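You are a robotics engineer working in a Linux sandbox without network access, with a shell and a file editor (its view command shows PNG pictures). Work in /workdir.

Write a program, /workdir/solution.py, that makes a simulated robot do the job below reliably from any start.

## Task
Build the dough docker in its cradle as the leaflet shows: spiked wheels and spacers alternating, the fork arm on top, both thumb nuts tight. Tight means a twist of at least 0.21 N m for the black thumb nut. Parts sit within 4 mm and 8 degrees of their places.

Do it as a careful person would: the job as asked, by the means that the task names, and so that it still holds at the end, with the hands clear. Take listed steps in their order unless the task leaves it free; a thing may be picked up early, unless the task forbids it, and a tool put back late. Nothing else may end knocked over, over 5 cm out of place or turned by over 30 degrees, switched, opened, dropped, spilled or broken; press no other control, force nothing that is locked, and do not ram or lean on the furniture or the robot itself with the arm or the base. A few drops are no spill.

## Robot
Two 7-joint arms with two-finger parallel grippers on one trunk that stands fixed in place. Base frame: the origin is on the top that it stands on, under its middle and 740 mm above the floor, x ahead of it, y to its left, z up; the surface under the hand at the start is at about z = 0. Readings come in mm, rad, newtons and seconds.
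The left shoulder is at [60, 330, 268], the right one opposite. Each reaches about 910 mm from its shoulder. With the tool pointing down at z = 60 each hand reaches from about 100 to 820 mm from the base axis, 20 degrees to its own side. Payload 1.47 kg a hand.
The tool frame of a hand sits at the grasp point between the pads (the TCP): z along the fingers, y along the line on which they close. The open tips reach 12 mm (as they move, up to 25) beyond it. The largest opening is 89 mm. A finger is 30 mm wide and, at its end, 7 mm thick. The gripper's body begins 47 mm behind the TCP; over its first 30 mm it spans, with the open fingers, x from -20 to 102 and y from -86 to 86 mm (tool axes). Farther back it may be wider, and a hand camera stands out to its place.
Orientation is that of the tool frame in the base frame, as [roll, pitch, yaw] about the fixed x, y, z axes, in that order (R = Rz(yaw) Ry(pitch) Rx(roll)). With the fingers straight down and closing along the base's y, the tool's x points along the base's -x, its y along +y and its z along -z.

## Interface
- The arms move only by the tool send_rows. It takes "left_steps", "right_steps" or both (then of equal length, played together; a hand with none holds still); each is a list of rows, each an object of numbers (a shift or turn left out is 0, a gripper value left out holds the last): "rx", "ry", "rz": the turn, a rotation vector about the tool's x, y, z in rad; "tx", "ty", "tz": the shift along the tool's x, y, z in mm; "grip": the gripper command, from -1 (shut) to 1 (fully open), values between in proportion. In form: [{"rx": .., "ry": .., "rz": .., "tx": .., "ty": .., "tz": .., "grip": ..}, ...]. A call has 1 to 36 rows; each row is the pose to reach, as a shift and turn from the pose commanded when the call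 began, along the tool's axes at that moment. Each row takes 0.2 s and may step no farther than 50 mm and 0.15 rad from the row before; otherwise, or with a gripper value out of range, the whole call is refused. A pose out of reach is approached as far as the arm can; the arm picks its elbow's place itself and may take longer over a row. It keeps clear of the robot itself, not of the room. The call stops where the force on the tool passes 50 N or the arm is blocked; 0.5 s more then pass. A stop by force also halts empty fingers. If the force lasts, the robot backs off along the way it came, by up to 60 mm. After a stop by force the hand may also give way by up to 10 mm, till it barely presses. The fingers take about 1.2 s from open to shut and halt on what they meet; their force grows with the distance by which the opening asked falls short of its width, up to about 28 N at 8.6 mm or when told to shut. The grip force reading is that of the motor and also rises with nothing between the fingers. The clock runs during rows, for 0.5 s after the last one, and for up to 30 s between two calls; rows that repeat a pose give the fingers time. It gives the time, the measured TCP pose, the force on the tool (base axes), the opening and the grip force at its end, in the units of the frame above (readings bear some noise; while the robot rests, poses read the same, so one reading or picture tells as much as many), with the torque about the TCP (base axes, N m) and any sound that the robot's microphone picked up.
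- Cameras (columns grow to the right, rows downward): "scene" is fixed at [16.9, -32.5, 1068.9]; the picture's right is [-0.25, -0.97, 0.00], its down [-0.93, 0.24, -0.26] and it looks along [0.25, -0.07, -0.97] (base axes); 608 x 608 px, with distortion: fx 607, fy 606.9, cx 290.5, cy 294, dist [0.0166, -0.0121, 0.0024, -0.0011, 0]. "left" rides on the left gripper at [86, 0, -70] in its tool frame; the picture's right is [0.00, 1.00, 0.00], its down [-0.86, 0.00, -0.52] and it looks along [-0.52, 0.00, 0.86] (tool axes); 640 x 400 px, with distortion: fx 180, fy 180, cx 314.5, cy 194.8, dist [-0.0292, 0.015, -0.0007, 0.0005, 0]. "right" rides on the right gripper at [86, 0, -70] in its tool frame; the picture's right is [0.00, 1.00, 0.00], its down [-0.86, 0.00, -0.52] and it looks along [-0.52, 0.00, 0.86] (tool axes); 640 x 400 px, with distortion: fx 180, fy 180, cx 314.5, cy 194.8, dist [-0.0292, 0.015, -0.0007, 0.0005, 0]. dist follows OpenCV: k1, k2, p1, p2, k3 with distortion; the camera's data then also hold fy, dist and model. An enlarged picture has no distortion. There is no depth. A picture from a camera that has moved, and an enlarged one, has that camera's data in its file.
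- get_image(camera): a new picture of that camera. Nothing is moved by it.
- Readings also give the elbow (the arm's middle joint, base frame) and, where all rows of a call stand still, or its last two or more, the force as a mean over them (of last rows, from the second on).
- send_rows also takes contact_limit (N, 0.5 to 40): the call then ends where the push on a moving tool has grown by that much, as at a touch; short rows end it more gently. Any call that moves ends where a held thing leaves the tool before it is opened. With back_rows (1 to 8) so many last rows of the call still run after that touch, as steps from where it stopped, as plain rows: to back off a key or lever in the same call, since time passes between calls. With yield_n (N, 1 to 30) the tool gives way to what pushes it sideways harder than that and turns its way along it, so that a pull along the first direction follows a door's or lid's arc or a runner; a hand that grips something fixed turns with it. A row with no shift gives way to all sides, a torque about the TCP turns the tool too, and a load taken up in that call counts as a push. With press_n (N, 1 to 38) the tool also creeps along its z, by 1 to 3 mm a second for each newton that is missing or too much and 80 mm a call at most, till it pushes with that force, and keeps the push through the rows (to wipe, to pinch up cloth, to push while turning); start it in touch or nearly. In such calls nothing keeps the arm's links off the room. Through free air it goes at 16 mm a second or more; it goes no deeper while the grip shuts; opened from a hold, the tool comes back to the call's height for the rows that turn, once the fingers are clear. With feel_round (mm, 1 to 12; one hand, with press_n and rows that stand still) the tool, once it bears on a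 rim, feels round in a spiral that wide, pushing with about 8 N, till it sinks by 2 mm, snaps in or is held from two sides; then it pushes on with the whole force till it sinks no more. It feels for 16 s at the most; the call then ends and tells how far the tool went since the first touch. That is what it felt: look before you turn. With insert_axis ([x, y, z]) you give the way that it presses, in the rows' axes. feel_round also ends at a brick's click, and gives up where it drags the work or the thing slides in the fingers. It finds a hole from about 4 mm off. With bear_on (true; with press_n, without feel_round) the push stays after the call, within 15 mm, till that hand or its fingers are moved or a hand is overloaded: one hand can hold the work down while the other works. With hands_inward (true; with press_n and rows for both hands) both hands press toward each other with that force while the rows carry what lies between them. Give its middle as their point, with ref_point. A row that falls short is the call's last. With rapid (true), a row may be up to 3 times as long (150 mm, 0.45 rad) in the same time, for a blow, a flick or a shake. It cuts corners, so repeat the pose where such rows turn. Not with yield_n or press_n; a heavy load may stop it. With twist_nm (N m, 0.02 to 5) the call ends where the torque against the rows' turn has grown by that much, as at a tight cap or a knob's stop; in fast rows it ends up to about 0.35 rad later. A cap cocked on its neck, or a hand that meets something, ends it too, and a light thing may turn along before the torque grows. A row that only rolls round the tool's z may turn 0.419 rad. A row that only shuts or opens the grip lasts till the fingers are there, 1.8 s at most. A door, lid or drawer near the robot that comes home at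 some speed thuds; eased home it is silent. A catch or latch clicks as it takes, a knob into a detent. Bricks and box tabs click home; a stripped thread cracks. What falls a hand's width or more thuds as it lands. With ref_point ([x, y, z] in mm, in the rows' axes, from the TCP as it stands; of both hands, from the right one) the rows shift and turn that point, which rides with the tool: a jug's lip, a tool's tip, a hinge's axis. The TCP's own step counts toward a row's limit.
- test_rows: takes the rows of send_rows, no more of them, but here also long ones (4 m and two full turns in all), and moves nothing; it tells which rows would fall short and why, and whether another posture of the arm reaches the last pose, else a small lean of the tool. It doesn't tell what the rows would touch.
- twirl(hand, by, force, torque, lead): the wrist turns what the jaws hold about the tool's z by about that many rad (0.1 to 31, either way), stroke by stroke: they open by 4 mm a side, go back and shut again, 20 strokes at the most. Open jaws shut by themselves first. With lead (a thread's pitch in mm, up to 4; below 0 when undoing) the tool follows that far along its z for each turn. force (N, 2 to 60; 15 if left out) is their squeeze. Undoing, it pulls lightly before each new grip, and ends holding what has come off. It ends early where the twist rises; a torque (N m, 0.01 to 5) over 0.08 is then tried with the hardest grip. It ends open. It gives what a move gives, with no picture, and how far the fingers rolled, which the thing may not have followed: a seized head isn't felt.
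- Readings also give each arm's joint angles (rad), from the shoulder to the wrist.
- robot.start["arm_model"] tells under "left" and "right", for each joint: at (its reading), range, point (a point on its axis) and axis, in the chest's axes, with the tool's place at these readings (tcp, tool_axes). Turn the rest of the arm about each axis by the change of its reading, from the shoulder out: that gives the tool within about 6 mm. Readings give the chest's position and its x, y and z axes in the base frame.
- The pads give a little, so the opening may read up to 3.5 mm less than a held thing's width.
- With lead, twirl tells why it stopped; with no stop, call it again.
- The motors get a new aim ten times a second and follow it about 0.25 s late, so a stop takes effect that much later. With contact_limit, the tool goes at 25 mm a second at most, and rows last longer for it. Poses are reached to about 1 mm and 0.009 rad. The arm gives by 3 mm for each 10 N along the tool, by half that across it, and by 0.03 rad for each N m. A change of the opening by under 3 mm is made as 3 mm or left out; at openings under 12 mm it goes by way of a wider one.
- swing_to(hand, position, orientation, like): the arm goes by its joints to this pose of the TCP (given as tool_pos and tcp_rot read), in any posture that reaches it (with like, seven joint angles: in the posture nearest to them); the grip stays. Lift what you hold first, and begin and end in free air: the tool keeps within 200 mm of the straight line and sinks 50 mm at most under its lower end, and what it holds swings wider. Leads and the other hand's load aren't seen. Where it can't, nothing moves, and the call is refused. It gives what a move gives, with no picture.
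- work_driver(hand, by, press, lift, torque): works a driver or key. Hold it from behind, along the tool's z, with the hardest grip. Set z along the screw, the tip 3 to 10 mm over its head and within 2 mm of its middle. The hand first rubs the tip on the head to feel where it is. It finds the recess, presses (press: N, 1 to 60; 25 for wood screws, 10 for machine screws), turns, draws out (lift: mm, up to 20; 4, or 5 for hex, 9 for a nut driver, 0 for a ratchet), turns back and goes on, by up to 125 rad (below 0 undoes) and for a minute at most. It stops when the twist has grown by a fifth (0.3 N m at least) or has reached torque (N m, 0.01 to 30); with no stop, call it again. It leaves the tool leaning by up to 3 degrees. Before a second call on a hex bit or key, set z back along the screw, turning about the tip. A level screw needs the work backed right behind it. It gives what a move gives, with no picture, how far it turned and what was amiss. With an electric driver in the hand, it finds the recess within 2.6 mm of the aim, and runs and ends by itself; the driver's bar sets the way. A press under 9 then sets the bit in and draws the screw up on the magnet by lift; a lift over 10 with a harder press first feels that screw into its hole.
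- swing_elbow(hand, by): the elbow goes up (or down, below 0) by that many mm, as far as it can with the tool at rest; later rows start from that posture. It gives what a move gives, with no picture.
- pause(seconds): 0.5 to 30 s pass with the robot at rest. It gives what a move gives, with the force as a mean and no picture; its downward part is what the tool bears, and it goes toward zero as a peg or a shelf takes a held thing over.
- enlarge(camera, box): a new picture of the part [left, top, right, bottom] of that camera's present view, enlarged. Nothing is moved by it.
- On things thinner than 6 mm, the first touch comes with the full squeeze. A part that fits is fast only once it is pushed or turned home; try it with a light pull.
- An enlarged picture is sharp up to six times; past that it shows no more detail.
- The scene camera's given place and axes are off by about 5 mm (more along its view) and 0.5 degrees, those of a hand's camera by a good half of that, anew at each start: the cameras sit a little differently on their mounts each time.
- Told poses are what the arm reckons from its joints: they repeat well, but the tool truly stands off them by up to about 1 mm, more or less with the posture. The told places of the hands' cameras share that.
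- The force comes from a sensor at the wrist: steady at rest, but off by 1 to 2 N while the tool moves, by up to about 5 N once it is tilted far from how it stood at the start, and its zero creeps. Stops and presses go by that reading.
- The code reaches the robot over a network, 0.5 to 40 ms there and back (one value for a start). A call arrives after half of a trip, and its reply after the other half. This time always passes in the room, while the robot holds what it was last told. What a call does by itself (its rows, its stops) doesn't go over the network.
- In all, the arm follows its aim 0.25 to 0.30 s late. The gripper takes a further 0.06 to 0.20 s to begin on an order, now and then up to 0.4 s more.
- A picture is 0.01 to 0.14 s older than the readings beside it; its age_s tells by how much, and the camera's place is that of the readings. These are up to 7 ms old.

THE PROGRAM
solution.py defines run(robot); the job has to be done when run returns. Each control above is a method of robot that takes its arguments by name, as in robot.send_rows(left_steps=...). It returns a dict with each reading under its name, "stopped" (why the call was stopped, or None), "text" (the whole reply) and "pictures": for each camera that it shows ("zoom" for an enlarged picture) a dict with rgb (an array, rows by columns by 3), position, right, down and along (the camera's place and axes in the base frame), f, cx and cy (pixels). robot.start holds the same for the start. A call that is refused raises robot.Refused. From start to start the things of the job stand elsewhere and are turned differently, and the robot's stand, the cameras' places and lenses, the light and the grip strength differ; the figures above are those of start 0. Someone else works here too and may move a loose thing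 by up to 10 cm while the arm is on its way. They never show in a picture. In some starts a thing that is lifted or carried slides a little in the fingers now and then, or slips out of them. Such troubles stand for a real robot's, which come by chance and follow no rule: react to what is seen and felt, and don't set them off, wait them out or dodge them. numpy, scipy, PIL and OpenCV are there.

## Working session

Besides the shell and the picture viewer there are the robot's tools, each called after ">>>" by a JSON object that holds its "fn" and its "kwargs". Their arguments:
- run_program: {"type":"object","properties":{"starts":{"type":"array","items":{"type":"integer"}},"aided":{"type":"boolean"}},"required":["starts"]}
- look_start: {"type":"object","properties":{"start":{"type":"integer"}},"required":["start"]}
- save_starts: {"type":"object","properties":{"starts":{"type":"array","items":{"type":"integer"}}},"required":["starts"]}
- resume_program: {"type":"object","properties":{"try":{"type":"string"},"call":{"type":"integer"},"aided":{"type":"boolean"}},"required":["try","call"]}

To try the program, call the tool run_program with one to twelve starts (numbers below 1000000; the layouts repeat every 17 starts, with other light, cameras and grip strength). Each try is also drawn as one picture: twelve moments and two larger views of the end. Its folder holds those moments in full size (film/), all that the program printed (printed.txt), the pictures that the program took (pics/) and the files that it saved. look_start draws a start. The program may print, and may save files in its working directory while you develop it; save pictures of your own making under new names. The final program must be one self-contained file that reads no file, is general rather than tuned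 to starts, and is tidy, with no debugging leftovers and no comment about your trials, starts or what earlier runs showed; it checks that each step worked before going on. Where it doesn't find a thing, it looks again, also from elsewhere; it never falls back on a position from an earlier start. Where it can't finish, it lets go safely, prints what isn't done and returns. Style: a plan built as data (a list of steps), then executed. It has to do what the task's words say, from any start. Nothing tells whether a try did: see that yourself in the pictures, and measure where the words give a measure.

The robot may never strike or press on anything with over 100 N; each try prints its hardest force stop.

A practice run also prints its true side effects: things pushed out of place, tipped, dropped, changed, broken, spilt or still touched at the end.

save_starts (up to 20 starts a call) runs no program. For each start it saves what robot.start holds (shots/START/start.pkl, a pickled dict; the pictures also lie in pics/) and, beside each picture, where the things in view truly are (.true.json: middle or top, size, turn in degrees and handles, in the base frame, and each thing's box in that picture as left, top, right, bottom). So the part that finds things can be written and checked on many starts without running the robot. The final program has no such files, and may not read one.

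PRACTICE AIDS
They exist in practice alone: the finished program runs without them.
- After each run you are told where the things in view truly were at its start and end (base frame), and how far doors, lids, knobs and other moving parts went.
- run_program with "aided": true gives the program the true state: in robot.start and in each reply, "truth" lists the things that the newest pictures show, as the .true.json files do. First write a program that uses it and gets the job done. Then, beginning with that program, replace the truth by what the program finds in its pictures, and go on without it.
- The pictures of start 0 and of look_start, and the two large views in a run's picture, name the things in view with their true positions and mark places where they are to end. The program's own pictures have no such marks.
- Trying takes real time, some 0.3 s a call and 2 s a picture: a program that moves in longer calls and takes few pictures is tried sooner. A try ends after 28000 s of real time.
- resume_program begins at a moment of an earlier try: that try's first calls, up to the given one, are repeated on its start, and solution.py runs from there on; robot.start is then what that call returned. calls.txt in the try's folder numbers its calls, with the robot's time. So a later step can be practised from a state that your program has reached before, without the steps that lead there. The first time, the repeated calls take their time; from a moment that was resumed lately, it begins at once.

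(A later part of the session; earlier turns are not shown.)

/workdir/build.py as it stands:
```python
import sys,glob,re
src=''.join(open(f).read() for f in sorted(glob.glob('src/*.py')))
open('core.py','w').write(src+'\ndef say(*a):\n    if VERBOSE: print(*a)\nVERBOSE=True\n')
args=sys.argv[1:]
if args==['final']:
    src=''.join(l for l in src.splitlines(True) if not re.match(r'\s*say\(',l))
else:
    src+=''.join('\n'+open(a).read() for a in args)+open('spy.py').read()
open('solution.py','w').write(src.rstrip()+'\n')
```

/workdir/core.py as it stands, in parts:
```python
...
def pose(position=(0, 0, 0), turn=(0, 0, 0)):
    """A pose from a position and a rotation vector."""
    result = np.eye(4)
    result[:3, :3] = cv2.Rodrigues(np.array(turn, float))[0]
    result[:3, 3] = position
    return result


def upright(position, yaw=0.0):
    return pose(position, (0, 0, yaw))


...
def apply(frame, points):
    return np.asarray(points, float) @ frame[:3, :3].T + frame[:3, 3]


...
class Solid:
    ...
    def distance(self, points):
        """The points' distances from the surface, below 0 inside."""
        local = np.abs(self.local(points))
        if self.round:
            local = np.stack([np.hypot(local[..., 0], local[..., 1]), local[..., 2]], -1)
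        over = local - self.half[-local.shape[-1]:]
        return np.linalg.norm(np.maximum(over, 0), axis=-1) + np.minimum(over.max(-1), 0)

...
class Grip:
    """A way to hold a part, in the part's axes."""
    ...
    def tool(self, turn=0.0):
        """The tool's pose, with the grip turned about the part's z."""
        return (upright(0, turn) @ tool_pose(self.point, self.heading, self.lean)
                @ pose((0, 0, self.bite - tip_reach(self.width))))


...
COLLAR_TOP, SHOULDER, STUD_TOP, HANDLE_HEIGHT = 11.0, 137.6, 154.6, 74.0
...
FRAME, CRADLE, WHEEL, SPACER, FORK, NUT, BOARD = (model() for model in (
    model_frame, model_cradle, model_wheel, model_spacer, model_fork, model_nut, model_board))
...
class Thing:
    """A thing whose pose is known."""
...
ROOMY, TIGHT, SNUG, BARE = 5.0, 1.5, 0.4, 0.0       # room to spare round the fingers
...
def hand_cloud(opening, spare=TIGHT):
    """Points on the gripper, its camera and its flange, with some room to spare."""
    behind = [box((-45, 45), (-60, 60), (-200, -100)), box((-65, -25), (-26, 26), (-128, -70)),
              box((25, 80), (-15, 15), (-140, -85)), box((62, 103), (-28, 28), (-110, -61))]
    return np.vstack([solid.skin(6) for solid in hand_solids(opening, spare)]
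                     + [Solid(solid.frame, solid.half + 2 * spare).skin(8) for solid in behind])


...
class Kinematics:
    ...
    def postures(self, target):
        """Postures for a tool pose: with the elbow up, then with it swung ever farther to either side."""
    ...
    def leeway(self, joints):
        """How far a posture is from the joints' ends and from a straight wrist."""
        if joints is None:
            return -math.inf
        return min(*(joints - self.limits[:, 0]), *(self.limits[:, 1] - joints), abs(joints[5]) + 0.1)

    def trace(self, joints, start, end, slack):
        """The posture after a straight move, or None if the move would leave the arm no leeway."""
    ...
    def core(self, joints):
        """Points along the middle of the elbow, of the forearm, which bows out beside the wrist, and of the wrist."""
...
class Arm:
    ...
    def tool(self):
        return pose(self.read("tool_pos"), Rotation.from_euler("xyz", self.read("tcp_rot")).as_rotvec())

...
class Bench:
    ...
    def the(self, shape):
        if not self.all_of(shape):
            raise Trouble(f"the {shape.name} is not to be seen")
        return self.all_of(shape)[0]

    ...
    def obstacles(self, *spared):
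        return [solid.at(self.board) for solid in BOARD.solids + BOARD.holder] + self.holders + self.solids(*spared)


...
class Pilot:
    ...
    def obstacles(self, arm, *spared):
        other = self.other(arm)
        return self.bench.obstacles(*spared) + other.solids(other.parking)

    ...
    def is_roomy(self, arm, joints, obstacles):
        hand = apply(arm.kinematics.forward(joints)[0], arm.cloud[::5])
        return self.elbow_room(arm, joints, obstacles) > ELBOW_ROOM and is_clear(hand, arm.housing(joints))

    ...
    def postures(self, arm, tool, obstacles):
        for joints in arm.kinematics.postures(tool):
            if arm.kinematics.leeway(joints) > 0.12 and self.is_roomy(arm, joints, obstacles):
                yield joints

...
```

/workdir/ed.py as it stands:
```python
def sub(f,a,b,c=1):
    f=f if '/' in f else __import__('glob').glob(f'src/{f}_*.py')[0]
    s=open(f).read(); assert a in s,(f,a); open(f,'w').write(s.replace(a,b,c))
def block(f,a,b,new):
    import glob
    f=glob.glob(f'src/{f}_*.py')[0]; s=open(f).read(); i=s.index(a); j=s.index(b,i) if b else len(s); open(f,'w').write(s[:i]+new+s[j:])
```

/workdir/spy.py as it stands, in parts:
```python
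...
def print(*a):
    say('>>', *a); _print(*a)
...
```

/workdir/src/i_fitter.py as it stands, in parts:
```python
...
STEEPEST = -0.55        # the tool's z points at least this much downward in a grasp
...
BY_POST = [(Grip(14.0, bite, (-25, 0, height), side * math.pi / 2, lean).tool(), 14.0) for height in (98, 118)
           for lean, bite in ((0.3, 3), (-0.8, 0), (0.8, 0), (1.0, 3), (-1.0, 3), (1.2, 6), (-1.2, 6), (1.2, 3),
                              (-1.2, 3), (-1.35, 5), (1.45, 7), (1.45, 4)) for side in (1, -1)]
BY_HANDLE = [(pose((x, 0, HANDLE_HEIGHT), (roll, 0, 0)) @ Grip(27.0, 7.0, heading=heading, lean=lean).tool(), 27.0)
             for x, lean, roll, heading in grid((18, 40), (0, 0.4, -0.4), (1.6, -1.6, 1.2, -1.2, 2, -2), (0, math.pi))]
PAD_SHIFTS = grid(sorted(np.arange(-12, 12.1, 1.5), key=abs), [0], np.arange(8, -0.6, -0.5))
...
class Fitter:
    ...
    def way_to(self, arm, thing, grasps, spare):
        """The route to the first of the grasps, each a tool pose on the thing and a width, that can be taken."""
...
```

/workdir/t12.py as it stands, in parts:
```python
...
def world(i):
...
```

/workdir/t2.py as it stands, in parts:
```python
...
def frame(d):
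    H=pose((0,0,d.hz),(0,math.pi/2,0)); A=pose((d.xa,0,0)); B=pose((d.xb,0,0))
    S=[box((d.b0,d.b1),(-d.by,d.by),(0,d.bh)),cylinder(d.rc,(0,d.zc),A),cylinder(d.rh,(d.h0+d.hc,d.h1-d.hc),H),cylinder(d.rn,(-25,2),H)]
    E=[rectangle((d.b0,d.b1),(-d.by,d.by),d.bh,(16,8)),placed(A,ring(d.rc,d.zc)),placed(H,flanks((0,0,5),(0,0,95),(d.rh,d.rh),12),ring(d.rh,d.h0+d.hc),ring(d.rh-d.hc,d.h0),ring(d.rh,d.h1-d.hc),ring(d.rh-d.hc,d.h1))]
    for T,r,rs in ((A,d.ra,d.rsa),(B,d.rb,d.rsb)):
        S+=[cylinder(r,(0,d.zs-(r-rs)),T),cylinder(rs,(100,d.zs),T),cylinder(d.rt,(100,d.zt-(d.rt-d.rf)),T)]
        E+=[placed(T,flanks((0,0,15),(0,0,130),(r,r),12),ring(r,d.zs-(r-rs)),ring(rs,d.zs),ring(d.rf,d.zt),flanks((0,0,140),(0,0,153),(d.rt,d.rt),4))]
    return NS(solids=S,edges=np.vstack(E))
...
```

```bash
cd /workdir && sed -i 's/in grid((18, 40), (0, 0.4, -0.4)/in grid((22, 44), (0, 0.4, -0.4)/' src/i_fitter.py && python3 build.py >/dev/null && cat > t81.py <<'E'
import sys,time
from t12 import *
core.VERBOSE=False
print('self clearance', min(min(s.distance(apply(g,hand_cloud(w+12,0))).min() for s in FRAME.bulk) for g,w in BY_HANDLE))
for i,p,yaw,mid in ((12,(232.8,-341,27),-148.3,(273,-407)),):
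    bench,pilot,f=world(i); bench.things.remove(bench.the(FRAME))
    Q=min((upright(p,math.radians(yaw))@pose(turn=(s*math.pi/2,0,0)) for s in (1,-1)),key=lambda Q:np.linalg.norm(apply(Q,(0,0,77))[:2]-mid))
    t=Thing(FRAME,Q); bench.things=[x for x in bench.things if x.shape is not SPACER or min(s.distance(x.position) for s in t.solids)>13]; bench.things.append(t); arm=bench.arms[0]
    obst=pilot.obstacles(arm,t)
    for g,w in BY_POST[24:]+BY_HANDLE[:36]:
        goal=Q@g
        if goal[2,2]>STEEPEST: continue
        hand=np.vstack([hand_cloud(x,SNUG) for x in (w,w+5)]); P=apply(goal,hand); d=[(s.distance(P).min(),k) for k,s in enumerate(obst)]; m,k=min(d)
        post=list(arm.kinematics.postures(goal))
        print(w,goal[:3,3].round(),goal[:3,2].round(1),'clear %.1f'%m,obst[k].frame[:3,3].round() if m<.3 else '','leeway',round(max([arm.kinematics.leeway(j) for j in post]+[-9]),2),'roomy',sum(pilot.is_roomy(arm,j,obst) for j in post),bool(f.way_to(arm,t,[(g,w)],SNUG)))
E
OMP_NUM_THREADS=1 python3 t81.py | cut -c1-160
```

```text
self clearance 3.456332174164684
14.0 [ 325. -443.   45.] [-0.4  0.6 -0.7] clear -3.1 [ 420. -533.   48.] leeway 0.73 roomy 7 False
14.0 [ 325. -443.   45.] [-0.4  0.6 -0.7] clear -7.7 [ 420. -533.   48.] leeway 0.86 roomy 7 False
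14.0 [ 322. -438.   45.] [-0.3  0.5 -0.8] clear -8.9 [ 420. -533.   48.] leeway 0.68 roomy 7 False
14.0 [ 322. -438.   45.] [-0.3  0.5 -0.8] clear 2.1  leeway 0.63 roomy 7 True
14.0 [ 320. -434.   45.] [-0.2  0.3 -0.9] clear -1.1 [ 420. -533.   48.] leeway 0.51 roomy 7 False
14.0 [ 320. -434.   45.] [-0.2  0.3 -0.9] clear -0.3 [ 289. -426.   19.] leeway 0.47 roomy 7 False
14.0 [ 320. -435.   47.] [-0.2  0.3 -0.9] clear 0.0 [ 420. -533.   48.] leeway 0.52 roomy 7 False
14.0 [ 320. -435.   47.] [-0.2  0.3 -0.9] clear 2.5  leeway 0.48 roomy 7 True
14.0 [ 318. -432.   46.] [-0.1  0.2 -1. ] clear -0.3 [ 289. -426.   19.] leeway 0.37 roomy 7 False
14.0 [ 317. -430.   45.] [-0.1  0.1 -1. ] clear -2.2 [ 289. -426.   19.] leeway 0.32 roomy 7 False
14.0 [ 317. -430.   48.] [-0.1  0.1 -1. ] clear 0.1 [ 289. -426.   19.] leeway 0.32 roomy 7 False
27.0 [ 253. -415.   45.] [ 0. -0. -1.] clear -1.8 [ 289. -426.   19.] leeway -0.01 roomy 3 False
27.0 [ 253. -415.   45.] [ 0. -0. -1.] clear -1.8 [ 289. -426.   19.] leeway -0.01 roomy 3 False
27.0 [ 256. -421.   44.] [-0.2  0.3 -0.9] clear -1.8 [ 305. -172.    7.] leeway 0.31 roomy 7 False
27.0 [ 256. -421.   44.] [-0.2  0.3 -0.9] clear -1.8 [ 305. -172.    7.] leeway 0.31 roomy 7 False
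27.0 [ 249. -409.   43.] [ 0.2 -0.4 -0.9] clear -2.9 [ 305. -172.    7.] leeway -0.26 roomy 0 False
27.0 [ 249. -409.   43.] [ 0.2 -0.4 -0.9] clear -2.9 [ 305. -172.    7.] leeway -0.26 roomy 0 False
27.0 [ 247. -419.   43.] [ 0.3  0.2 -0.9] clear -0.0 [ 305. -172.    7.] leeway -0.12 roomy 0 False
27.0 [ 259. -411.   43.] [-0.3 -0.2 -0.9] clear -0.3 [ 289. -426.   19.] leeway 0.2 roomy 7 False
27.0 [ 250. -424.   42.] [ 0.2  0.5 -0.9] clear -6.8 [ 305. -172.    7.] leeway 0.23 roomy 7 False
27.0 [ 262. -417.   42.] [-0.5  0.1 -0.9] clear -6.8 [ 305. -172.    7.] leeway 0.45 roomy 7 False
27.0 [ 243. -413.   42.] [ 0.5 -0.1 -0.8] clear -31.6 [  60. -330.  134.] leeway -0.45 roomy 0 False
27.0 [ 255. -406.   42.] [-0.1 -0.5 -0.8] clear -7.0 [ 305. -172.    7.] leeway 0.13 roomy 7 False
27.0 [ 259. -411.   43.] [-0.3 -0.2 -0.9] clear -0.3 [ 289. -426.   19.] leeway 0.26 roomy 7 False
27.0 [ 247. -419.   43.] [ 0.3  0.2 -0.9] clear -0.0 [ 305. -172.    7.] leeway -0.12 roomy 0 False
27.0 [ 262. -417.   42.] [-0.5  0.1 -0.9] clear -6.8 [ 305. -172.    7.] leeway 0.47 roomy 7 False
27.0 [ 250. -424.   42.] [ 0.2  0.5 -0.9] clear -6.8 [ 305. -172.    7.] leeway 0.23 roomy 7 False
27.0 [ 255. -406.   42.] [-0.1 -0.5 -0.8] clear -7.0 [ 305. -172.    7.] leeway 0.13 roomy 7 False
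27.0 [ 243. -413.   42.] [ 0.5 -0.1 -0.8] clear -31.6 [  60. -330.  134.] leeway -0.45 roomy 0 False
```

```bash
cd /workdir && cat > e_tmp.py <<'E'
from ed import *
block('i','BY_HANDLE = [','PAD_SHIFTS =','''BY_HANDLE = [(pose((x, 0, HANDLE_HEIGHT), (roll, 0, 0)) @ Grip(27.0, bite, heading=heading, lean=lean).tool(), 27.0)
             for x in (22, 44) for lean, bite in ((0, 7), (0.4, 3), (-0.4, 3))
             for roll in (1.6, -1.6, 1.2, -1.2, 2, -2) for heading in (0, math.pi)]
''')
E
python3 e_tmp.py && python3 build.py >/dev/null && OMP_NUM_THREADS=1 python3 t82.py | cut -c1-200 && python3 build.py e9.py
```

```text
self clearance 2.9033292600315783 2.5009196797273834
[0.0, 0.5, 0.5] [array([-46.,  -0.,  89.]), array([-42., -10.,  14.]), array([-42.,  10.,  14.])]
12 pick (27.0, array([ 36., -20.,  73.]), array([-0.32, -0.23, -0.92])) 3s
   lay None 6s
9 pick (27.0, array([ 22., -18.,  73.]), array([ 0.03, -0.  , -1.  ])) 0s
   lay (array([ 382., -197.,   27.]), 90, array([-0.01,  0.03, -1.  ])) 2s
9 pick (14.0, array([-25., -18., 115.]), array([ 0.35, -0.6 , -0.72])) 0s
   lay (array([429., -76.,   9.]), 30, array([ 0.66, -0.45, -0.61])) 1s
```

>>> {"fn": "run_program", "kwargs": {"starts": [12,9,4,8,5,14]}}

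```text
start 12: the program ran to its end; ended at 598 s after 181 calls; force stops 0; side effects: none; picture: runs/046_start12/film.png
truly, at the start (base frame, mm): docker cradle middle [324.0, -185.0, 56.0], turned 177.0 degrees; docker frame middle [420.0, -465.0, 95.0], turned -90.0 degrees; spiked wheel middle [405.0, 20.0, 31.0], turned -90.0 degrees; spacer middle [388.0, -314.0, 19.0], turned -99.0 degrees; spiked wheel middle [405.0, 108.0, 31.0], turned -90.0 degrees; spacer middle [289.0, -426.0, 19.0], turned 47.0 degrees; spiked wheel middle [405.0, 196.0, 31.0], turned -90.0 degrees; spacer middle [309.0, -541.0, 19.0], turned 11.0 degrees; spiked wheel middle [315.0, 20.0, 31.0], turned -90.0 degrees; spacer middle [193.0, -481.0, 19.0], turned -128.0 degrees; spiked wheel middle [315.0, 108.0, 31.0], turned -90.0 degrees; spacer middle [173.0, -379.0, 19.0], turned 54.0 degrees; spiked wheel middle [315.0, 196.0, 31.0], turned -90.0 degrees; spacer middle [214.0, -427.0, 19.0], turned -108.0 degrees; spiked wheel middle [225.0, 20.0, 31.0], turned -90.0 degrees; fork arm middle [361.0, -460.0, 29.0], turned -90.0 degrees
truly, at the end (base frame, mm): docker cradle middle [324.0, -185.0, 56.0], turned 177.0 degrees; docker frame middle [176.0, -196.0, 29.0], turned -143.0 degrees; spiked wheel middle [405.0, 20.0, 31.0], turned -90.0 degrees; spacer middle [388.0, -314.0, 19.0], turned -99.0 degrees; spiked wheel middle [405.0, 108.0, 31.0], turned -90.0 degrees; spacer middle [289.0, -426.0, 19.0], turned 47.0 degrees; spiked wheel middle [405.0, 196.0, 31.0], turned -90.0 degrees; spacer middle [309.0, -541.0, 19.0], turned 11.0 degrees; spiked wheel middle [315.0, 20.0, 31.0], turned -90.0 degrees; spacer middle [193.0, -481.0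, 19.0], turned -128.0 degrees; spiked wheel middle [315.0, 108.0, 31.0], turned -90.0 degrees; spacer middle [173.0, -379.0, 19.0], turned 54.0 degrees; spiked wheel middle [315.0, 196.0, 31.0], turned -90.0 degrees; spacer middle [214.0, -427.0, 19.0], turned -108.0 degrees; spiked wheel middle [225.0, 20.0, 31.0], turned -90.0 degrees; fork arm middle [361.0, -460.0, 29.0], turned -90.0 degrees
Trouble with the frame in the cradle: the frame slipped out of the fingers (dev).
Trouble with the frame in the cradle: neither hand can get hold of the frame.
Trouble with the frame in the cradle: neither hand can get hold of the frame.
Trouble with the frame in the cradle: neither hand can get hold of the frame.
Not done: frame in the cradle.

start 9: the program ran to its end; ended at 928 s after 376 calls; force stops 0; side effects: none; picture: runs/046_start9/film.png
truly, at the start (base frame, mm): docker cradle middle [286.0, -9.0, 56.0], turned 2.0 degrees; docker frame middle [420.0, -365.0, 95.0], turned -90.0 degrees; spiked wheel middle [405.0, 120.0, 31.0], turned -90.0 degrees; spacer middle [423.0, -138.0, 19.0], turned 60.0 degrees; spiked wheel middle [405.0, 208.0, 31.0], turned -90.0 degrees; spacer middle [275.0, -348.0, 19.0], turned 163.0 degrees; spiked wheel middle [405.0, 296.0, 31.0], turned -90.0 degrees; spacer middle [293.0, -402.0, 19.0], turned -4.0 degrees; spiked wheel middle [315.0, 120.0, 31.0], turned -90.0 degrees; spacer middle [156.0, -285.0, 19.0], turned 139.0 degrees; spiked wheel middle [315.0, 208.0, 31.0], turned -90.0 degrees; spacer middle [195.0, -336.0, 19.0], turned -113.0 degrees; spiked wheel middle [315.0, 296.0, 31.0], turned -90.0 degrees; spacer middle [257.0, -473.0, 19.0], turned 4.0 degrees; spiked wheel middle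 [225.0, 120.0, 31.0], turned -90.0 degrees; fork arm middle [361.0, -360.0, 29.0], turned -90.0 degrees
truly, at the end (base frame, mm): docker cradle middle [285.0, -9.0, 56.0], turned 2.0 degrees; docker frame middle [416.0, 13.0, 29.0], turned 17.0 degrees; spiked wheel middle [405.0, 120.0, 31.0], turned -90.0 degrees; spacer middle [423.0, -138.0, 19.0], turned 60.0 degrees; spiked wheel middle [405.0, 208.0, 31.0], turned -90.0 degrees; spacer middle [275.0, -348.0, 19.0], turned 163.0 degrees; spiked wheel middle [405.0, 296.0, 31.0], turned -90.0 degrees; spacer middle [293.0, -402.0, 19.0], turned -4.0 degrees; spiked wheel middle [315.0, 120.0, 31.0], turned -90.0 degrees; spacer middle [156.0, -285.0, 19.0], turned 139.0 degrees; spiked wheel middle [315.0, 208.0, 31.0], turned -90.0 degrees; spacer middle [195.0, -336.0, 19.0], turned -113.0 degrees; spiked wheel middle [315.0, 296.0, 31.0], turned -90.0 degrees; spacer middle [257.0, -473.0, 19.0], turned 4.0 degrees; spiked wheel middle [225.0, 120.0, 31.0], turned -90.0 degrees; fork arm middle [361.0, -360.0, 29.0], turned -90.0 degrees
Trouble with the frame in the cradle: the frame slipped out of the fingers (dev).
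Trouble with the frame in the cradle: the frame is not to be seen.
Trouble with the frame in the cradle: the frame is not to be seen.
Trouble with the frame in the cradle: the frame is not to be seen.
Not done: frame in the cradle.

start 4: the program ran to its end; ended at 476 s after 150 calls; force stops 0; side effects: none; picture: runs/046_start4/film.png
truly, at the start (base frame, mm): docker cradle middle [340.0, -153.0, 56.0], turned -54.0 degrees; docker frame middle [420.0, -465.0, 95.0], turned -90.0 degrees; spiked wheel middle [405.0, 20.0, 31.0], turned -90.0 degrees; spacer middle [284.0, -371.0, 19.0], turned -112.0 degrees; spiked wheel middle [405.0, 108.0, 31.0], turned -90.0 degrees; spacer middle [303.0, -574.0, 19.0], turned 8.0 degrees; spiked wheel middle [405.0, 196.0, 31.0], turned -90.0 degrees; spacer middle [300.0, -494.0, 19.0], turned -90.0 degrees; spiked wheel middle [315.0, 20.0, 31.0], turned -90.0 degrees; spacer middle [196.0, -406.0, 19.0], turned -137.0 degrees; spiked wheel middle [315.0, 108.0, 31.0], turned -90.0 degrees; spacer middle [156.0, -528.0, 19.0], turned -121.0 degrees; spiked wheel middle [315.0, 196.0, 31.0], turned -90.0 degrees; spacer middle [229.0, -547.0, 19.0], turned 8.0 degrees; spiked wheel middle [225.0, 20.0, 31.0], turned -90.0 degrees; fork arm middle [361.0, -460.0, 29.0], turned -90.0 degrees
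truly, at the end (base frame, mm): docker cradle middle [340.0, -153.0, 56.0], turned -54.0 degrees; docker frame middle [530.0, -195.0, 15.0], turned -93.0 degrees; spiked wheel middle [405.0, 20.0, 31.0], turned -90.0 degrees; spacer middle [284.0, -371.0, 19.0], turned -112.0 degrees; spiked wheel middle [405.0, 108.0, 31.0], turned -90.0 degrees; spacer middle [303.0, -574.0, 19.0], turned 8.0 degrees; spiked wheel middle [405.0, 196.0, 31.0], turned -90.0 degrees; spacer middle [300.0, -494.0, 19.0], turned -90.0 degrees; spiked wheel middle [315.0, 20.0, 31.0], turned -90.0 degrees; spacer middle [196.0, -406.0, 19.0], turned -137.0 degrees; spiked wheel middle [315.0, 108.0, 31.0], turned -90.0 degrees; spacer middle [156.0, -528.0, 19.0], turned -121.0 degrees; spiked wheel middle [315.0, 196.0, 31.0], turned -90.0 degrees; spacer middle [229.0, -547.0, 19.0], turned 8.0 degrees; spiked wheel middle [225.0, 20.0, 31.0], turned -90.0 degrees; fork arm middle [361.0, -460.0, 29.0], turned -90.0 degrees
Trouble with the frame in the cradle: the frame slipped out of the fingers (dev).
Trouble with the frame in the cradle: there is no free spot for the frame.
Trouble with the frame in the cradle: there is no free spot for the frame.
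Trouble with the frame in the cradle: there is no free spot for the frame.
Not done: frame in the cradle.

start 8: the program ran to its end; ended at 1008 s after 323 calls; force stops 0; side effects: none; picture: runs/046_start8/film.png
truly, at the start (base frame, mm): docker cradle middle [305.0, -185.0, 56.0], turned -90.0 degrees; docker frame middle [420.0, -465.0, 95.0], turned -90.0 degrees; spiked wheel middle [405.0, 20.0, 31.0], turned -90.0 degrees; spacer middle [411.0, -139.0, 19.0], turned 94.0 degrees; spiked wheel middle [405.0, 108.0, 31.0], turned -90.0 degrees; spacer middle [300.0, -432.0, 19.0], turned -90.0 degrees; spiked wheel middle [405.0, 196.0, 31.0], turned -90.0 degrees; spacer middle [300.0, -494.0, 19.0], turned -90.0 degrees; spiked wheel middle [315.0, 20.0, 31.0], turned -90.0 degrees; spacer middle [180.0, -544.0, 19.0], turned -135.0 degrees; spiked wheel middle [315.0, 108.0, 31.0], turned -90.0 degrees; spacer middle [157.0, -402.0, 19.0], turned -154.0 degrees; spiked wheel middle [315.0, 196.0, 31.0], turned -90.0 degrees; spacer middle [250.0, -587.0, 19.0], turned -178.0 degrees; spiked wheel middle [225.0, 20.0, 31.0], turned -90.0 degrees; fork arm middle [361.0, -460.0, 29.0], turned -90.0 degrees
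truly, at the end (base frame, mm): docker cradle middle [305.0, -185.0, 56.0], turned -90.0 degrees; docker frame middle [306.0, -204.0, 100.0], turned -90.0 degrees; spiked wheel middle [405.0, 20.0, 31.0], turned -90.0 degrees; spacer middle [409.0, -138.0, 19.0], turned 94.0 degrees; spiked wheel middle [405.0, 108.0, 31.0], turned -90.0 degrees; spacer middle [300.0, -432.0, 19.0], turned -90.0 degrees; spiked wheel middle [405.0, 196.0, 31.0], turned -90.0 degrees; spacer middle [325.0, -498.0, 19.0], turned -101.0 degrees; spiked wheel middle [315.0, 20.0, 31.0], turned -90.0 degrees; spacer middle [180.0, -544.0, 19.0], turned -135.0 degrees; spiked wheel middle [315.0, 108.0, 31.0], turned -90.0 degrees; spacer middle [157.0, -402.0, 19.0], turned -154.0 degrees; spiked wheel middle [315.0, 196.0, 31.0], turned -90.0 degrees; spacer middle [272.0, -597.0, 19.0], turned 179.0 degrees; spiked wheel middle [225.0, 20.0, 31.0], turned -90.0 degrees; fork arm middle [361.0, -460.0, 29.0], turned -90.0 degrees
Trouble with the frame in the cradle: the frame slipped out of the fingers (dev).
Trouble with the frame in the cradle: the frame slipped out of the fingers.
The dough docker is built.

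start 5: the program ran to its end; ended at 502 s after 194 calls; force stops 0; side effects: none; picture: runs/046_start5/film.png
truly, at the start (base frame, mm): docker cradle middle [327.0, -173.0, 56.0], turned 101.0 degrees; docker frame middle [420.0, -465.0, 95.0], turned -90.0 degrees; spiked wheel middle [405.0, 20.0, 31.0], turned -90.0 degrees; spacer middle [460.0, -301.0, 19.0], turned -34.0 degrees; spiked wheel middle [405.0, 108.0, 31.0], turned -90.0 degrees; spacer middle [300.0, -432.0, 19.0], turned -90.0 degrees; spiked wheel middle [405.0, 196.0, 31.0], turned -90.0 degrees; spacer middle [297.0, -534.0, 19.0], turned -170.0 degrees; spiked wheel middle [315.0, 20.0, 31.0], turned -90.0 degrees; spacer middle [230.0, -505.0, 19.0], turned 81.0 degrees; spiked wheel middle [315.0, 108.0, 31.0], turned -90.0 degrees; spacer middle [147.0, -434.0, 19.0], turned -122.0 degrees; spiked wheel middle [315.0, 196.0, 31.0], turned -90.0 degrees; spacer middle [234.0, -573.0, 19.0], turned -26.0 degrees; spiked wheel middle [225.0, 20.0, 31.0], turned -90.0 degrees; fork arm middle [361.0, -460.0, 29.0], turned -90.0 degrees
truly, at the end (base frame, mm): docker cradle middle [327.0, -173.0, 56.0], turned 101.0 degrees; docker frame middle [324.0, -154.0, 100.0], turned 100.0 degrees; spiked wheel middle [405.0, 20.0, 31.0], turned -90.0 degrees; spacer middle [460.0, -301.0, 19.0], turned -34.0 degrees; spiked wheel middle [405.0, 108.0, 31.0], turned -90.0 degrees; spacer middle [300.0, -432.0, 19.0], turned -90.0 degrees; spiked wheel middle [405.0, 196.0, 31.0], turned -90.0 degrees; spacer middle [297.0, -534.0, 19.0], turned -170.0 degrees; spiked wheel middle [315.0, 20.0, 31.0], turned -90.0 degrees; spacer middle [230.0, -505.0, 19.0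], turned 81.0 degrees; spiked wheel middle [315.0, 108.0, 31.0], turned -90.0 degrees; spacer middle [147.0, -434.0, 19.0], turned -122.0 degrees; spiked wheel middle [315.0, 196.0, 31.0], turned -90.0 degrees; spacer middle [234.0, -573.0, 19.0], turned -26.0 degrees; spiked wheel middle [225.0, 20.0, 31.0], turned -90.0 degrees; fork arm middle [361.0, -460.0, 29.0], turned -90.0 degrees
Trouble with the frame in the cradle: the frame slipped out of the fingers (dev).
The dough docker is built.

start 14: the program ran to its end; ended at 457 s after 171 calls; force stops 0; side effects: none; picture: runs/046_start14/film.png
truly, at the start (base frame, mm): docker cradle middle [357.0, -89.0, 56.0], turned 116.0 degrees; docker frame middle [420.0, -365.0, 95.0], turned -90.0 degrees; spiked wheel middle [405.0, 120.0, 31.0], turned -90.0 degrees; spacer middle [300.0, -270.0, 19.0], turned -90.0 degrees; spiked wheel middle [405.0, 208.0, 31.0], turned -90.0 degrees; spacer middle [289.0, -438.0, 19.0], turned 79.0 degrees; spiked wheel middle [405.0, 296.0, 31.0], turned -90.0 degrees; spacer middle [300.0, -394.0, 19.0], turned -90.0 degrees; spiked wheel middle [315.0, 120.0, 31.0], turned -90.0 degrees; spacer middle [245.0, -451.0, 19.0], turned 146.0 degrees; spiked wheel middle [315.0, 208.0, 31.0], turned -90.0 degrees; spacer middle [186.0, -319.0, 19.0], turned -90.0 degrees; spiked wheel middle [315.0, 296.0, 31.0], turned -90.0 degrees; spacer middle [174.0, -261.0, 19.0], turned -132.0 degrees; spiked wheel middle [225.0, 120.0, 31.0], turned -90.0 degrees; fork arm middle [361.0, -360.0, 29.0], turned -90.0 degrees
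truly, at the end (base frame, mm): docker cradle middle [357.0, -89.0, 56.0], turned 116.0 degrees; docker frame middle [347.0, -69.0, 104.0], turned 117.0 degrees; spiked wheel middle [405.0, 120.0, 31.0], turned -90.0 degrees; spacer middle [300.0, -270.0, 19.0], turned -90.0 degrees; spiked wheel middle [405.0, 208.0, 31.0], turned -90.0 degrees; spacer middle [289.0, -438.0, 19.0], turned 79.0 degrees; spiked wheel middle [405.0, 296.0, 31.0], turned -90.0 degrees; spacer middle [300.0, -394.0, 19.0], turned -90.0 degrees; spiked wheel middle [315.0, 120.0, 31.0], turned -90.0 degrees; spacer middle [245.0, -451.0, 19.0], turned 146.0 degrees; spiked wheel middle [315.0, 208.0, 31.0], turned -90.0 degrees; spacer middle [186.0, -319.0, 19.0], turned -90.0 degrees; spiked wheel middle [315.0, 296.0, 31.0], turned -90.0 degrees; spacer middle [174.0, -261.0, 19.0], turned -132.0 degrees; spiked wheel middle [225.0, 120.0, 31.0], turned -90.0 degrees; fork arm middle [361.0, -360.0, 29.0], turned -90.0 degrees
Trouble with the frame in the cradle: the frame slipped out of the fingers (dev).
The dough docker is built.
```

```bash
cd /workdir; for s in 14 8 4 12 9; do echo "=== $s"; awk '/slipped out/{f=1} f' runs/046_start$s/trace.txt | grep -E "^(>>|EXAMINE|PICK|LAY|held|CHECK|DROP|foot|slack)|leant|left the" | cut -c1-170 | head -30; done
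```

```text
=== 14
>> Trouble with the frame in the cradle: the frame slipped out of the fingers (dev).
EXAMINE frame 0.74 [ 416.09 -339.31   18.06] yaw -90.7 tilt 0.1
PICK right frame [ 416.09 -339.31   18.  ] heading -91 tilt 33 [-36.05   0.    81.44] 27.0
held 0.85 [-36.66   0.28  80.62] by [-1.14 -0.01 -0.89] [0.28 0.06 0.3 ]
held 0.84 [-36.27   0.72  80.94] by [0.39 0.44 0.31] [-0.12  0.06  0.02]
slack [-0.49  0.3  -0.35]
foot [-41.74  -0.36   3.93  48.18  -0.04   7.67] 0
foot [-42.13   0.18   4.48  47.78   0.5    8.67] 0
foot [-42.36  -0.     3.4   47.55   0.27   7.42] 0
foot [-42.13   0.3    7.27  47.87   0.35   7.59] 0
foot [-42.75   0.77   3.95  47.25   0.53   3.74] 0
CHECK frame in the cradle 0.51 [ 0.62 -0.06  0.04] [-0.1   0.36  0.22]
>> The dough docker is built.
=== 8
>> Trouble with the frame in the cradle: the frame slipped out of the fingers (dev).
EXAMINE frame 0.73 [ 364.9  -210.06   27.4 ] yaw -129.4 tilt 89.7
PICK right frame [ 364.9  -210.06   27.4 ] heading 141 tilt 32 [-82.46  25.    74.92] 14.0
LAY [ 198.1  -574.37    9.05] tilt 30 yaw 60 [-1.75  0.48  1.33  1.92 -0.52  2.24 -2.55]
held 0.49 [-66.13  26.61  98.99] by [16.57  1.42 23.92] [-0.3  21.49 -0.89]
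EXAMINE frame 0.17 [ 286.03 -533.14  123.69] yaw 43.7 tilt 117.9
EXAMINE frame 0.73 [ 185.23 -576.58   26.59] yaw 89.6 tilt 88.2
PICK right frame [ 185.23 -576.58   26.59] heading -0 tilt 42 [70.3  25.   93.24] 14.0
#179 554s send_ r  [300.1, -602.0, 177.5] F [0.2, -0.1, 0.6] M [0.02, -0.01, -0.01] w 0.0 20.1 stopped in row 5 (right hand): the held thing left the tool; the commanded 
>> Trouble with the frame in the cradle: the frame slipped out of the fingers.
EXAMINE frame 0.73 [ 206.45 -601.68   12.91] yaw 93.4 tilt 79.1
PICK right frame [ 206.45 -601.68   12.91] heading 3 tilt 33 [70.3  25.   93.24] 14.0
LAY [ 383.5  -161.13    9.05] tilt 30 yaw 90 [ 1.09 -0.48  0.    2.58 -1.    1.24 -1.83]
held 0.45 [ 53.71  25.6  110.7 ] by [-17.02  -0.21  17.59] [  1.63 -15.28   1.97]
EXAMINE frame 0.22 [416.76 -91.1  142.77] yaw 81.8 tilt 130.7
EXAMINE frame 0.6 [ 408.93 -168.85   26.16] yaw 63.4 tilt 82.2
PICK right frame [ 408.93 -168.85   26.16] heading -27 tilt 13 [-91.34  25.    57.48] 14.0
LAY [ 198.1  -574.37    9.05] tilt 30 yaw 60 [-1.24  0.37  0.7   1.8  -0.41  2.31 -2.72]
held 0.47 [-84.84  26.04  77.56] by [ 6.55  0.35 20.27] [ 0.45 19.05 -0.8 ]
EXAMINE frame 0.22 [ 284.96 -524.67  129.36] yaw 47.1 tilt 120.7
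EXAMINE frame 0.7 [ 187.99 -574.9    29.33] yaw 90.2 tilt 90.0
PICK right frame [ 187.99 -574.9    29.33] heading -180 tilt 44 [-70.3  -25.    93.24] 14.0
LAY [ 383.5  -161.13    9.05] tilt 30 yaw 90 [ 1.08 -0.46  0.    2.59 -1.01  1.22  1.34]
held 0.52 [-54.35 -25.94 108.28] by [15.39 -1.06 15.49] [ 0.5  16.82 -0.25]
EXAMINE frame 0.25 [389.84 -75.55 171.57] yaw 90.9 tilt 137.6
EXAMINE frame 0.8 [ 394.88 -162.57    8.62] yaw 81.7 tilt 29.9
PICK right frame [ 394.88 -162.57    8.62] heading 82 tilt 47 [-15.41   0.    88.69] 27.0
held 0.72 [-16.76  -1.12  87.47] by [-0.98 -0.52 -1.23] [ 0.69 -0.33  0.49]
held 0.82 [-16.98  -0.79  90.68] by [-0.22  0.33  3.2 ] [-0.15  0.47 -0.24]
slack [-0.05 -0.18 -0.12]
=== 4
>> Trouble with the frame in the cradle: the frame slipped out of the fingers (dev).
EXAMINE frame 0.65 [ 454.92 -191.64   26.75] yaw -92.7 tilt 98.7
PICK right frame [ 454.92 -191.64   26.75] heading -93 tilt 7 [ 22.   -73.97  15.65] 27.0
>> Trouble with the frame in the cradle: there is no free spot for the frame.
>> Trouble with the frame in the cradle: there is no free spot for the frame.
>> Trouble with the frame in the cradle: there is no free spot for the frame.
>> Not done: frame in the cradle.
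=== 12
>> Trouble with the frame in the cradle: the frame slipped out of the fingers (dev).
EXAMINE frame 0.67 [ 222.   -259.02   35.25] yaw -143.3 tilt 94.6
>> Trouble with the frame in the cradle: neither hand can get hold of the frame.
EXAMINE frame 0.61 [ 222.43 -258.39   36.6 ] yaw -143.4 tilt 94.6
>> Trouble with the frame in the cradle: neither hand can get hold of the frame.
EXAMINE frame 0.64 [ 222.1  -259.09   34.53] yaw -143.3 tilt 94.5
>> Trouble with the frame in the cradle: neither hand can get hold of the frame.
>> Not done: frame in the cradle.
=== 9
>> Trouble with the frame in the cradle: the frame slipped out of the fingers (dev).
EXAMINE frame 0.61 [392.24  86.77  29.46] yaw 17.1 tilt 90.3
EXAMINE frame 0.14 [426.25 -50.23  48.85] yaw 14.5 tilt 109.7
>> Trouble with the frame in the cradle: the frame is not to be seen.
EXAMINE frame 0.66 [393.47  85.93  28.51] yaw 17.1 tilt 90.0
EXAMINE frame 0.14 [452.94 -23.67 172.61] yaw 17.4 tilt 135.3
>> Trouble with the frame in the cradle: the frame is not to be seen.
EXAMINE frame 0.62 [393.69  86.05  28.67] yaw 17.0 tilt 89.8
>> Trouble with the frame in the cradle: the frame is not to be seen.
>> Not done: frame in the cradle.
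```

View /workdir/runs/046_start14/film.png

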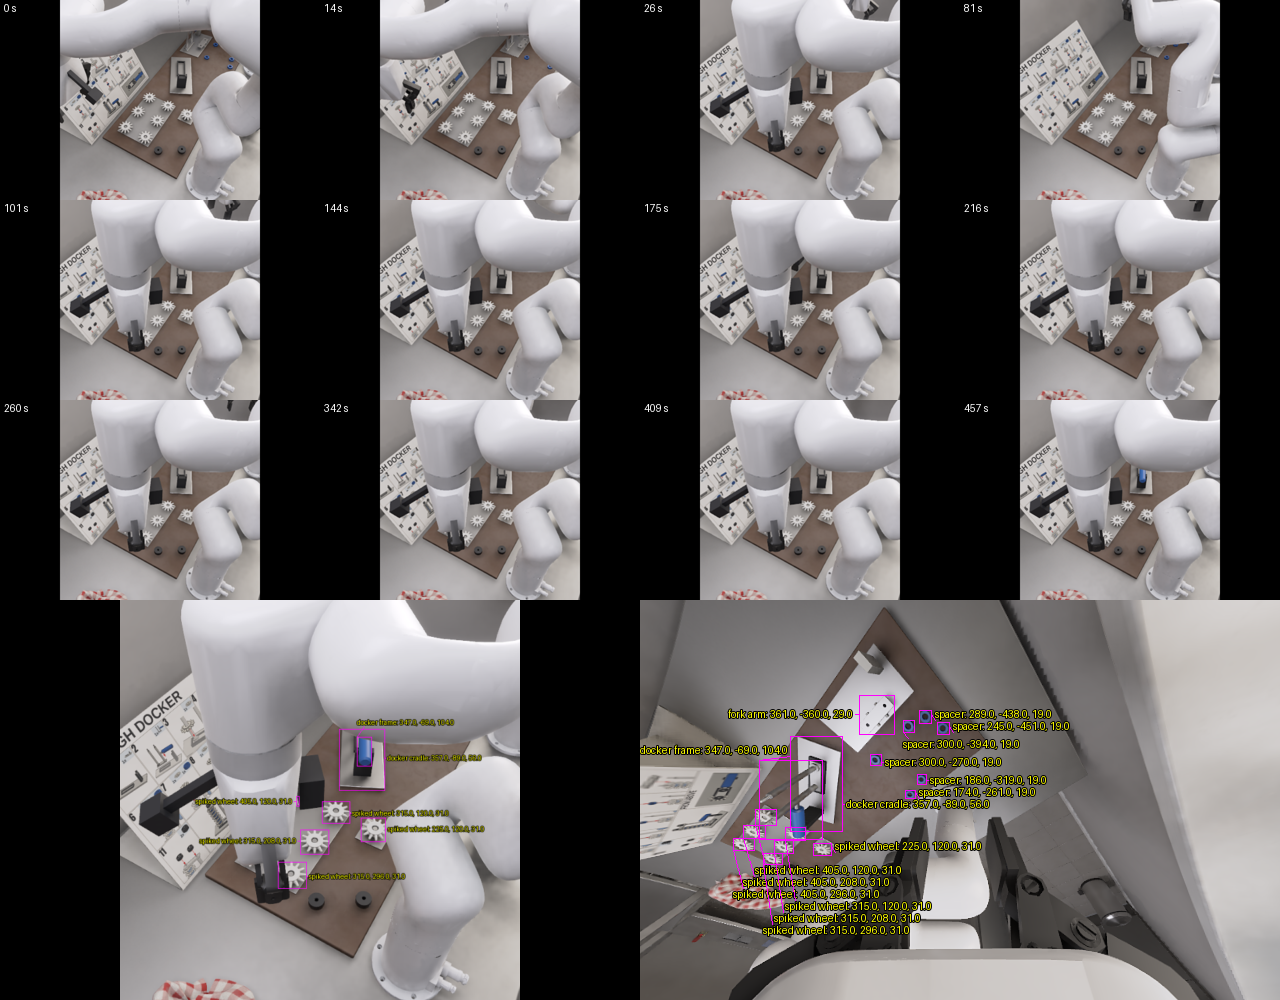

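```bash
cd /workdir && awk '/^slack/{f=1} f' runs/046_start14/trace.txt | cut -c1-150 | head -24; echo; python3 - <<'E'
import glob,re
num=lambda s:[float(x) for x in re.findall(r'-?\d+\.?\d*(?:e-?\d+)?',s)]
for f in sorted(glob.glob('runs/04[0-6]_*/trace.txt')):
    L=[l for l in open(f) if l.startswith(('foot','CHECK frame'))]
    if len(L)>5:
        v=[num(l) for l in L[-6:-1]]; print(f[5:-10].ljust(13),len(L)//5,'toe x',[round(a[0],1) for a in v],'z',[round((a[2]+a[5])/2,1) for a in v],'y',round(v[-1][1],1),round(v[-1][4],1),'check',num(L[-1])[0])
E
```

```text
slack [-0.49  0.3  -0.35]
#162 444s send_ r {'contact_limit': 4.0} [342.3, -59.6, 119.0] F [-0.7, 1.3, -3.1] M [-0.17, -0.09, 0.01] w 26.8 28.5 stopped in row 7 (right hand): t
foot [-41.74  -0.36   3.93  48.18  -0.04   7.67] 0
#163 445s send_ r {'contact_limit': 4.0} [342.2, -60.6, 120.1] F [-0.9, 2.6, -4.5] M [-0.01, -0.04, 0.04] w 26.8 28.3 stopped in row 3 (right hand): t
foot [-42.13   0.18   4.48  47.78   0.5    8.67] 0
#164 446s send_ r {'contact_limit': 4.0} [342.5, -60.5, 118.8] F [-0.9, 1.2, -4.7] M [0.0, 0.02, -0.02] w 26.8 28.3 stopped in row 3 (right hand): the
foot [-42.36  -0.     3.4   47.55   0.27   7.42] 0
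#165 448s send_ r {'contact_limit': 4.0} [340.5, -57.1, 118.1] F [-0.5, 1.0, -4.8] M [-0.11, -0.04, 0.0] w 26.8 27.4
foot [-42.13   0.3    7.27  47.87   0.35   7.59] 0
#166 449s send_ r {'contact_limit': 4.0} [340.7, -57.1, 114.1] F [-0.9, 1.2, -3.8] M [-0.06, -0.03, 0.02] w 26.8 27.4 stopped in row 5 (right hand): t
foot [-42.75   0.77   3.95  47.25   0.53   3.74] 0
#167 450s send_ r  [340.7, -57.1, 114.1] F [-0.6, 1.1, -0.3] M [-0.15, -0.08, 0.02] w 39.2 0.0
#168 452s send_ r {'contact_limit': 7.0} [340.1, -56.7, 138.7] F [-0.4, 1.3, -0.6] M [-0.21, -0.05, -0.02] w 39.2 0.1
#169 454s send_ r  [340.6, -57.3, 257.9] F [-0.7, 1.0, -0.1] M [-0.14, -0.09, 0.02] w 39.2 0.0
#170 enlarge right 
CHECK frame in the cradle 0.51 [ 0.62 -0.06  0.04] [-0.1   0.36  0.22]
#171 458s swing r  [223.9, -468.6, 388.7] F [0.0, 0.9, -0.2] M [-0.13, 0.0, 0.0] w 39.2 0.0
>> The dough docker is built.
TIME 732 {'get_image': 6, 'send_rows': 37, 'swing_to': 121, 'enlarge': 52} cpu 216 MB 373 Sat Dec 26 17:45:00 2026

040_start108  1 toe x [-41.7, -45.4, -45.4, -45.5, -45.6] z [6.5, 6.1, 2.3, 3.7, 0.4] y -0.8 -0.8 check 0.79
040_start12   1 toe x [-42.4, -44.6, -44.5, -44.3, -44.6] z [7.7, 7.9, 3.6, 5.7, 1.6] y -0.7 -0.8 check 0.8
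040_start125  1 toe x [-42.3, -44.9, -44.9, -45.6, -45.5] z [7.0, 7.1, 3.6, 5.7, 1.5] y -0.3 -0.2 check 0.75
040_start131  1 toe x [-42.7, -46.6, -47.2, -46.6, -46.8] z [8.3, 8.1, 4.8, 5.7, 2.2] y 0.1 0.1 check 0.77
041_start136  1 toe x [-41.8, -45.5, -44.3, -45.3, -45.3] z [6.1, 5.7, 0.9, 3.1, 0.0] y -0.3 -0.1 check 0.82
041_start137  1 toe x [-42.6, -44.9, -44.8, -44.4, -44.8] z [6.5, 5.4, 2.8, 4.5, 0.7] y -0.1 0.1 check 0.76
041_start138  1 toe x [-42.1, -45.0, -45.3, -46.0, -46.0] z [7.1, 6.5, 6.0, 8.6, 2.7] y 0.1 0.1 check 0.74
041_start142  1 toe x [-42.0, -45.0, -44.5, -45.5, -45.6] z [7.0, 6.9, 2.5, 4.0, 1.6] y -0.2 0.1 check 0.78
041_start143  1 toe x [-42.8, -45.0, -44.5, -45.9, -45.2] z [5.4, 4.9, 1.3, 4.0, -0.4] y 0.8 0.8 check 0.81
041_start145  1 toe x [-41.8, -45.9, -45.4, -45.4, -44.9] z [7.0, 6.6, 1.5, 3.2, 0.4] y 0.3 0.3 check 0.76
041_start146  2 toe x [-42.0, -45.5, -45.3, -45.7, -45.6] z [5.5, 5.4, 0.9, 2.8, -0.2] y 0.4 0.5 check 0.77
041_start147  1 toe x [-41.7, -45.3, -45.0, -45.3, -45.6] z [6.3, 6.2, 2.0, 4.2, 0.3] y 0.5 0.4 check 0.78
041_start148  1 toe x [-42.3, -43.9, -44.0, -43.3, -44.0] z [7.3, 6.7, 1.4, 2.2, 2.3] y 0.2 0.2 check 0.82
041_start150  1 toe x [-42.2, -45.2, -45.0, -45.5, -45.9] z [6.8, 6.1, 2.2, 4.4, 0.9] y 0.6 0.3 check 0.74
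041_start151  1 toe x [-42.0, -45.4, -44.8, -45.5, -45.8] z [6.8, 6.5, 1.9, 4.0, 0.9] y 0.3 0.3 check 0.79
041_start152  1 toe x [-42.4, -45.5, -45.3, -45.6, -45.7] z [6.8, 6.4, 2.8, 4.8, 0.7] y 0.1 0.1 check 0.79
044_start153  1 toe x [-42.3, -44.9, -44.5, -46.0, -45.5] z [6.7, 6.4, 3.1, 5.1, 1.7] y 0.0 -0.3 check 0.8
044_start154  1 toe x [-41.8, -45.0, -45.3, -45.4, -45.3] z [5.9, 5.4, 2.8, 4.6, 0.7] y -1.1 -0.9 check 0.69
044_start155  1 toe x [-41.8, -45.2, -44.9, -46.0, -46.0] z [6.9, 6.2, 3.3, 4.9, 2.0] y -0.3 -0.2 check 0.82
044_start156  1 toe x [-42.3, -44.9, -43.8, -44.9, -45.1] z [6.6, 6.4, 2.1, 3.3, 0.8] y 0.5 0.4 check 0.81
044_start157  1 toe x [-42.2, -44.8, -44.8, -46.0, -45.6] z [5.6, 5.5, 1.7, 3.6, 0.6] y 0.1 0.2 check 0.8
044_start159  1 toe x [-42.3, -45.0, -44.8, -45.3, -45.2] z [6.7, 6.7, 2.5, 4.5, 0.7] y 0.8 0.6 check 0.65
044_start160  1 toe x [-42.0, -45.5, -45.0, -45.4, -45.4] z [5.9, 5.6, 1.3, 3.0, -0.2] y -0.0 0.1 check 0.76
044_start161  1 toe x [-42.6, -45.5, -45.0, -45.8, -45.5] z [7.3, 7.1, 3.2, 4.9, 1.8] y -0.3 -0.3 check 0.77
044_start162  1 toe x [-41.9, -45.2, -44.6, -45.4, -45.7] z [6.5, 6.0, 2.1, 4.1, 0.5] y 0.3 0.1 check 0.78
044_start163  2 toe x [-42.3, -45.3, -45.4, -45.8, -45.8] z [7.1, 6.6, 3.3, 5.0, 1.3] y 0.4 0.5 check 0.8
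044_start164  1 toe x [-42.2, -44.8, -44.9, -46.6, -45.3] z [6.4, 5.8, 3.1, 5.0, 1.4] y 1.3 1.2 check 0.76
045_start13   1 toe x [-42.5, -45.6, -45.4, -45.8, -45.8] z [6.3, 6.4, 3.5, 4.9, 1.4] y -0.1 -0.1 check 0.63
046_start14   1 toe x [-41.7, -42.1, -42.4, -42.1, -42.8] z [5.8, 6.6, 5.4, 7.4, 3.8] y 0.8 0.5 check 0.51
046_start5    1 toe x [-42.1, -45.3, -44.9, -45.6, -45.7] z [6.7, 6.5, 2.7, 5.0, 0.8] y -0.6 -0.7 check 0.72
046_start8    1 toe x [-42.3, -45.5, -45.7, -45.6, -45.3] z [4.5, 4.1, 1.9, 3.2, -0.5] y 0.3 0.6 check 0.81
```

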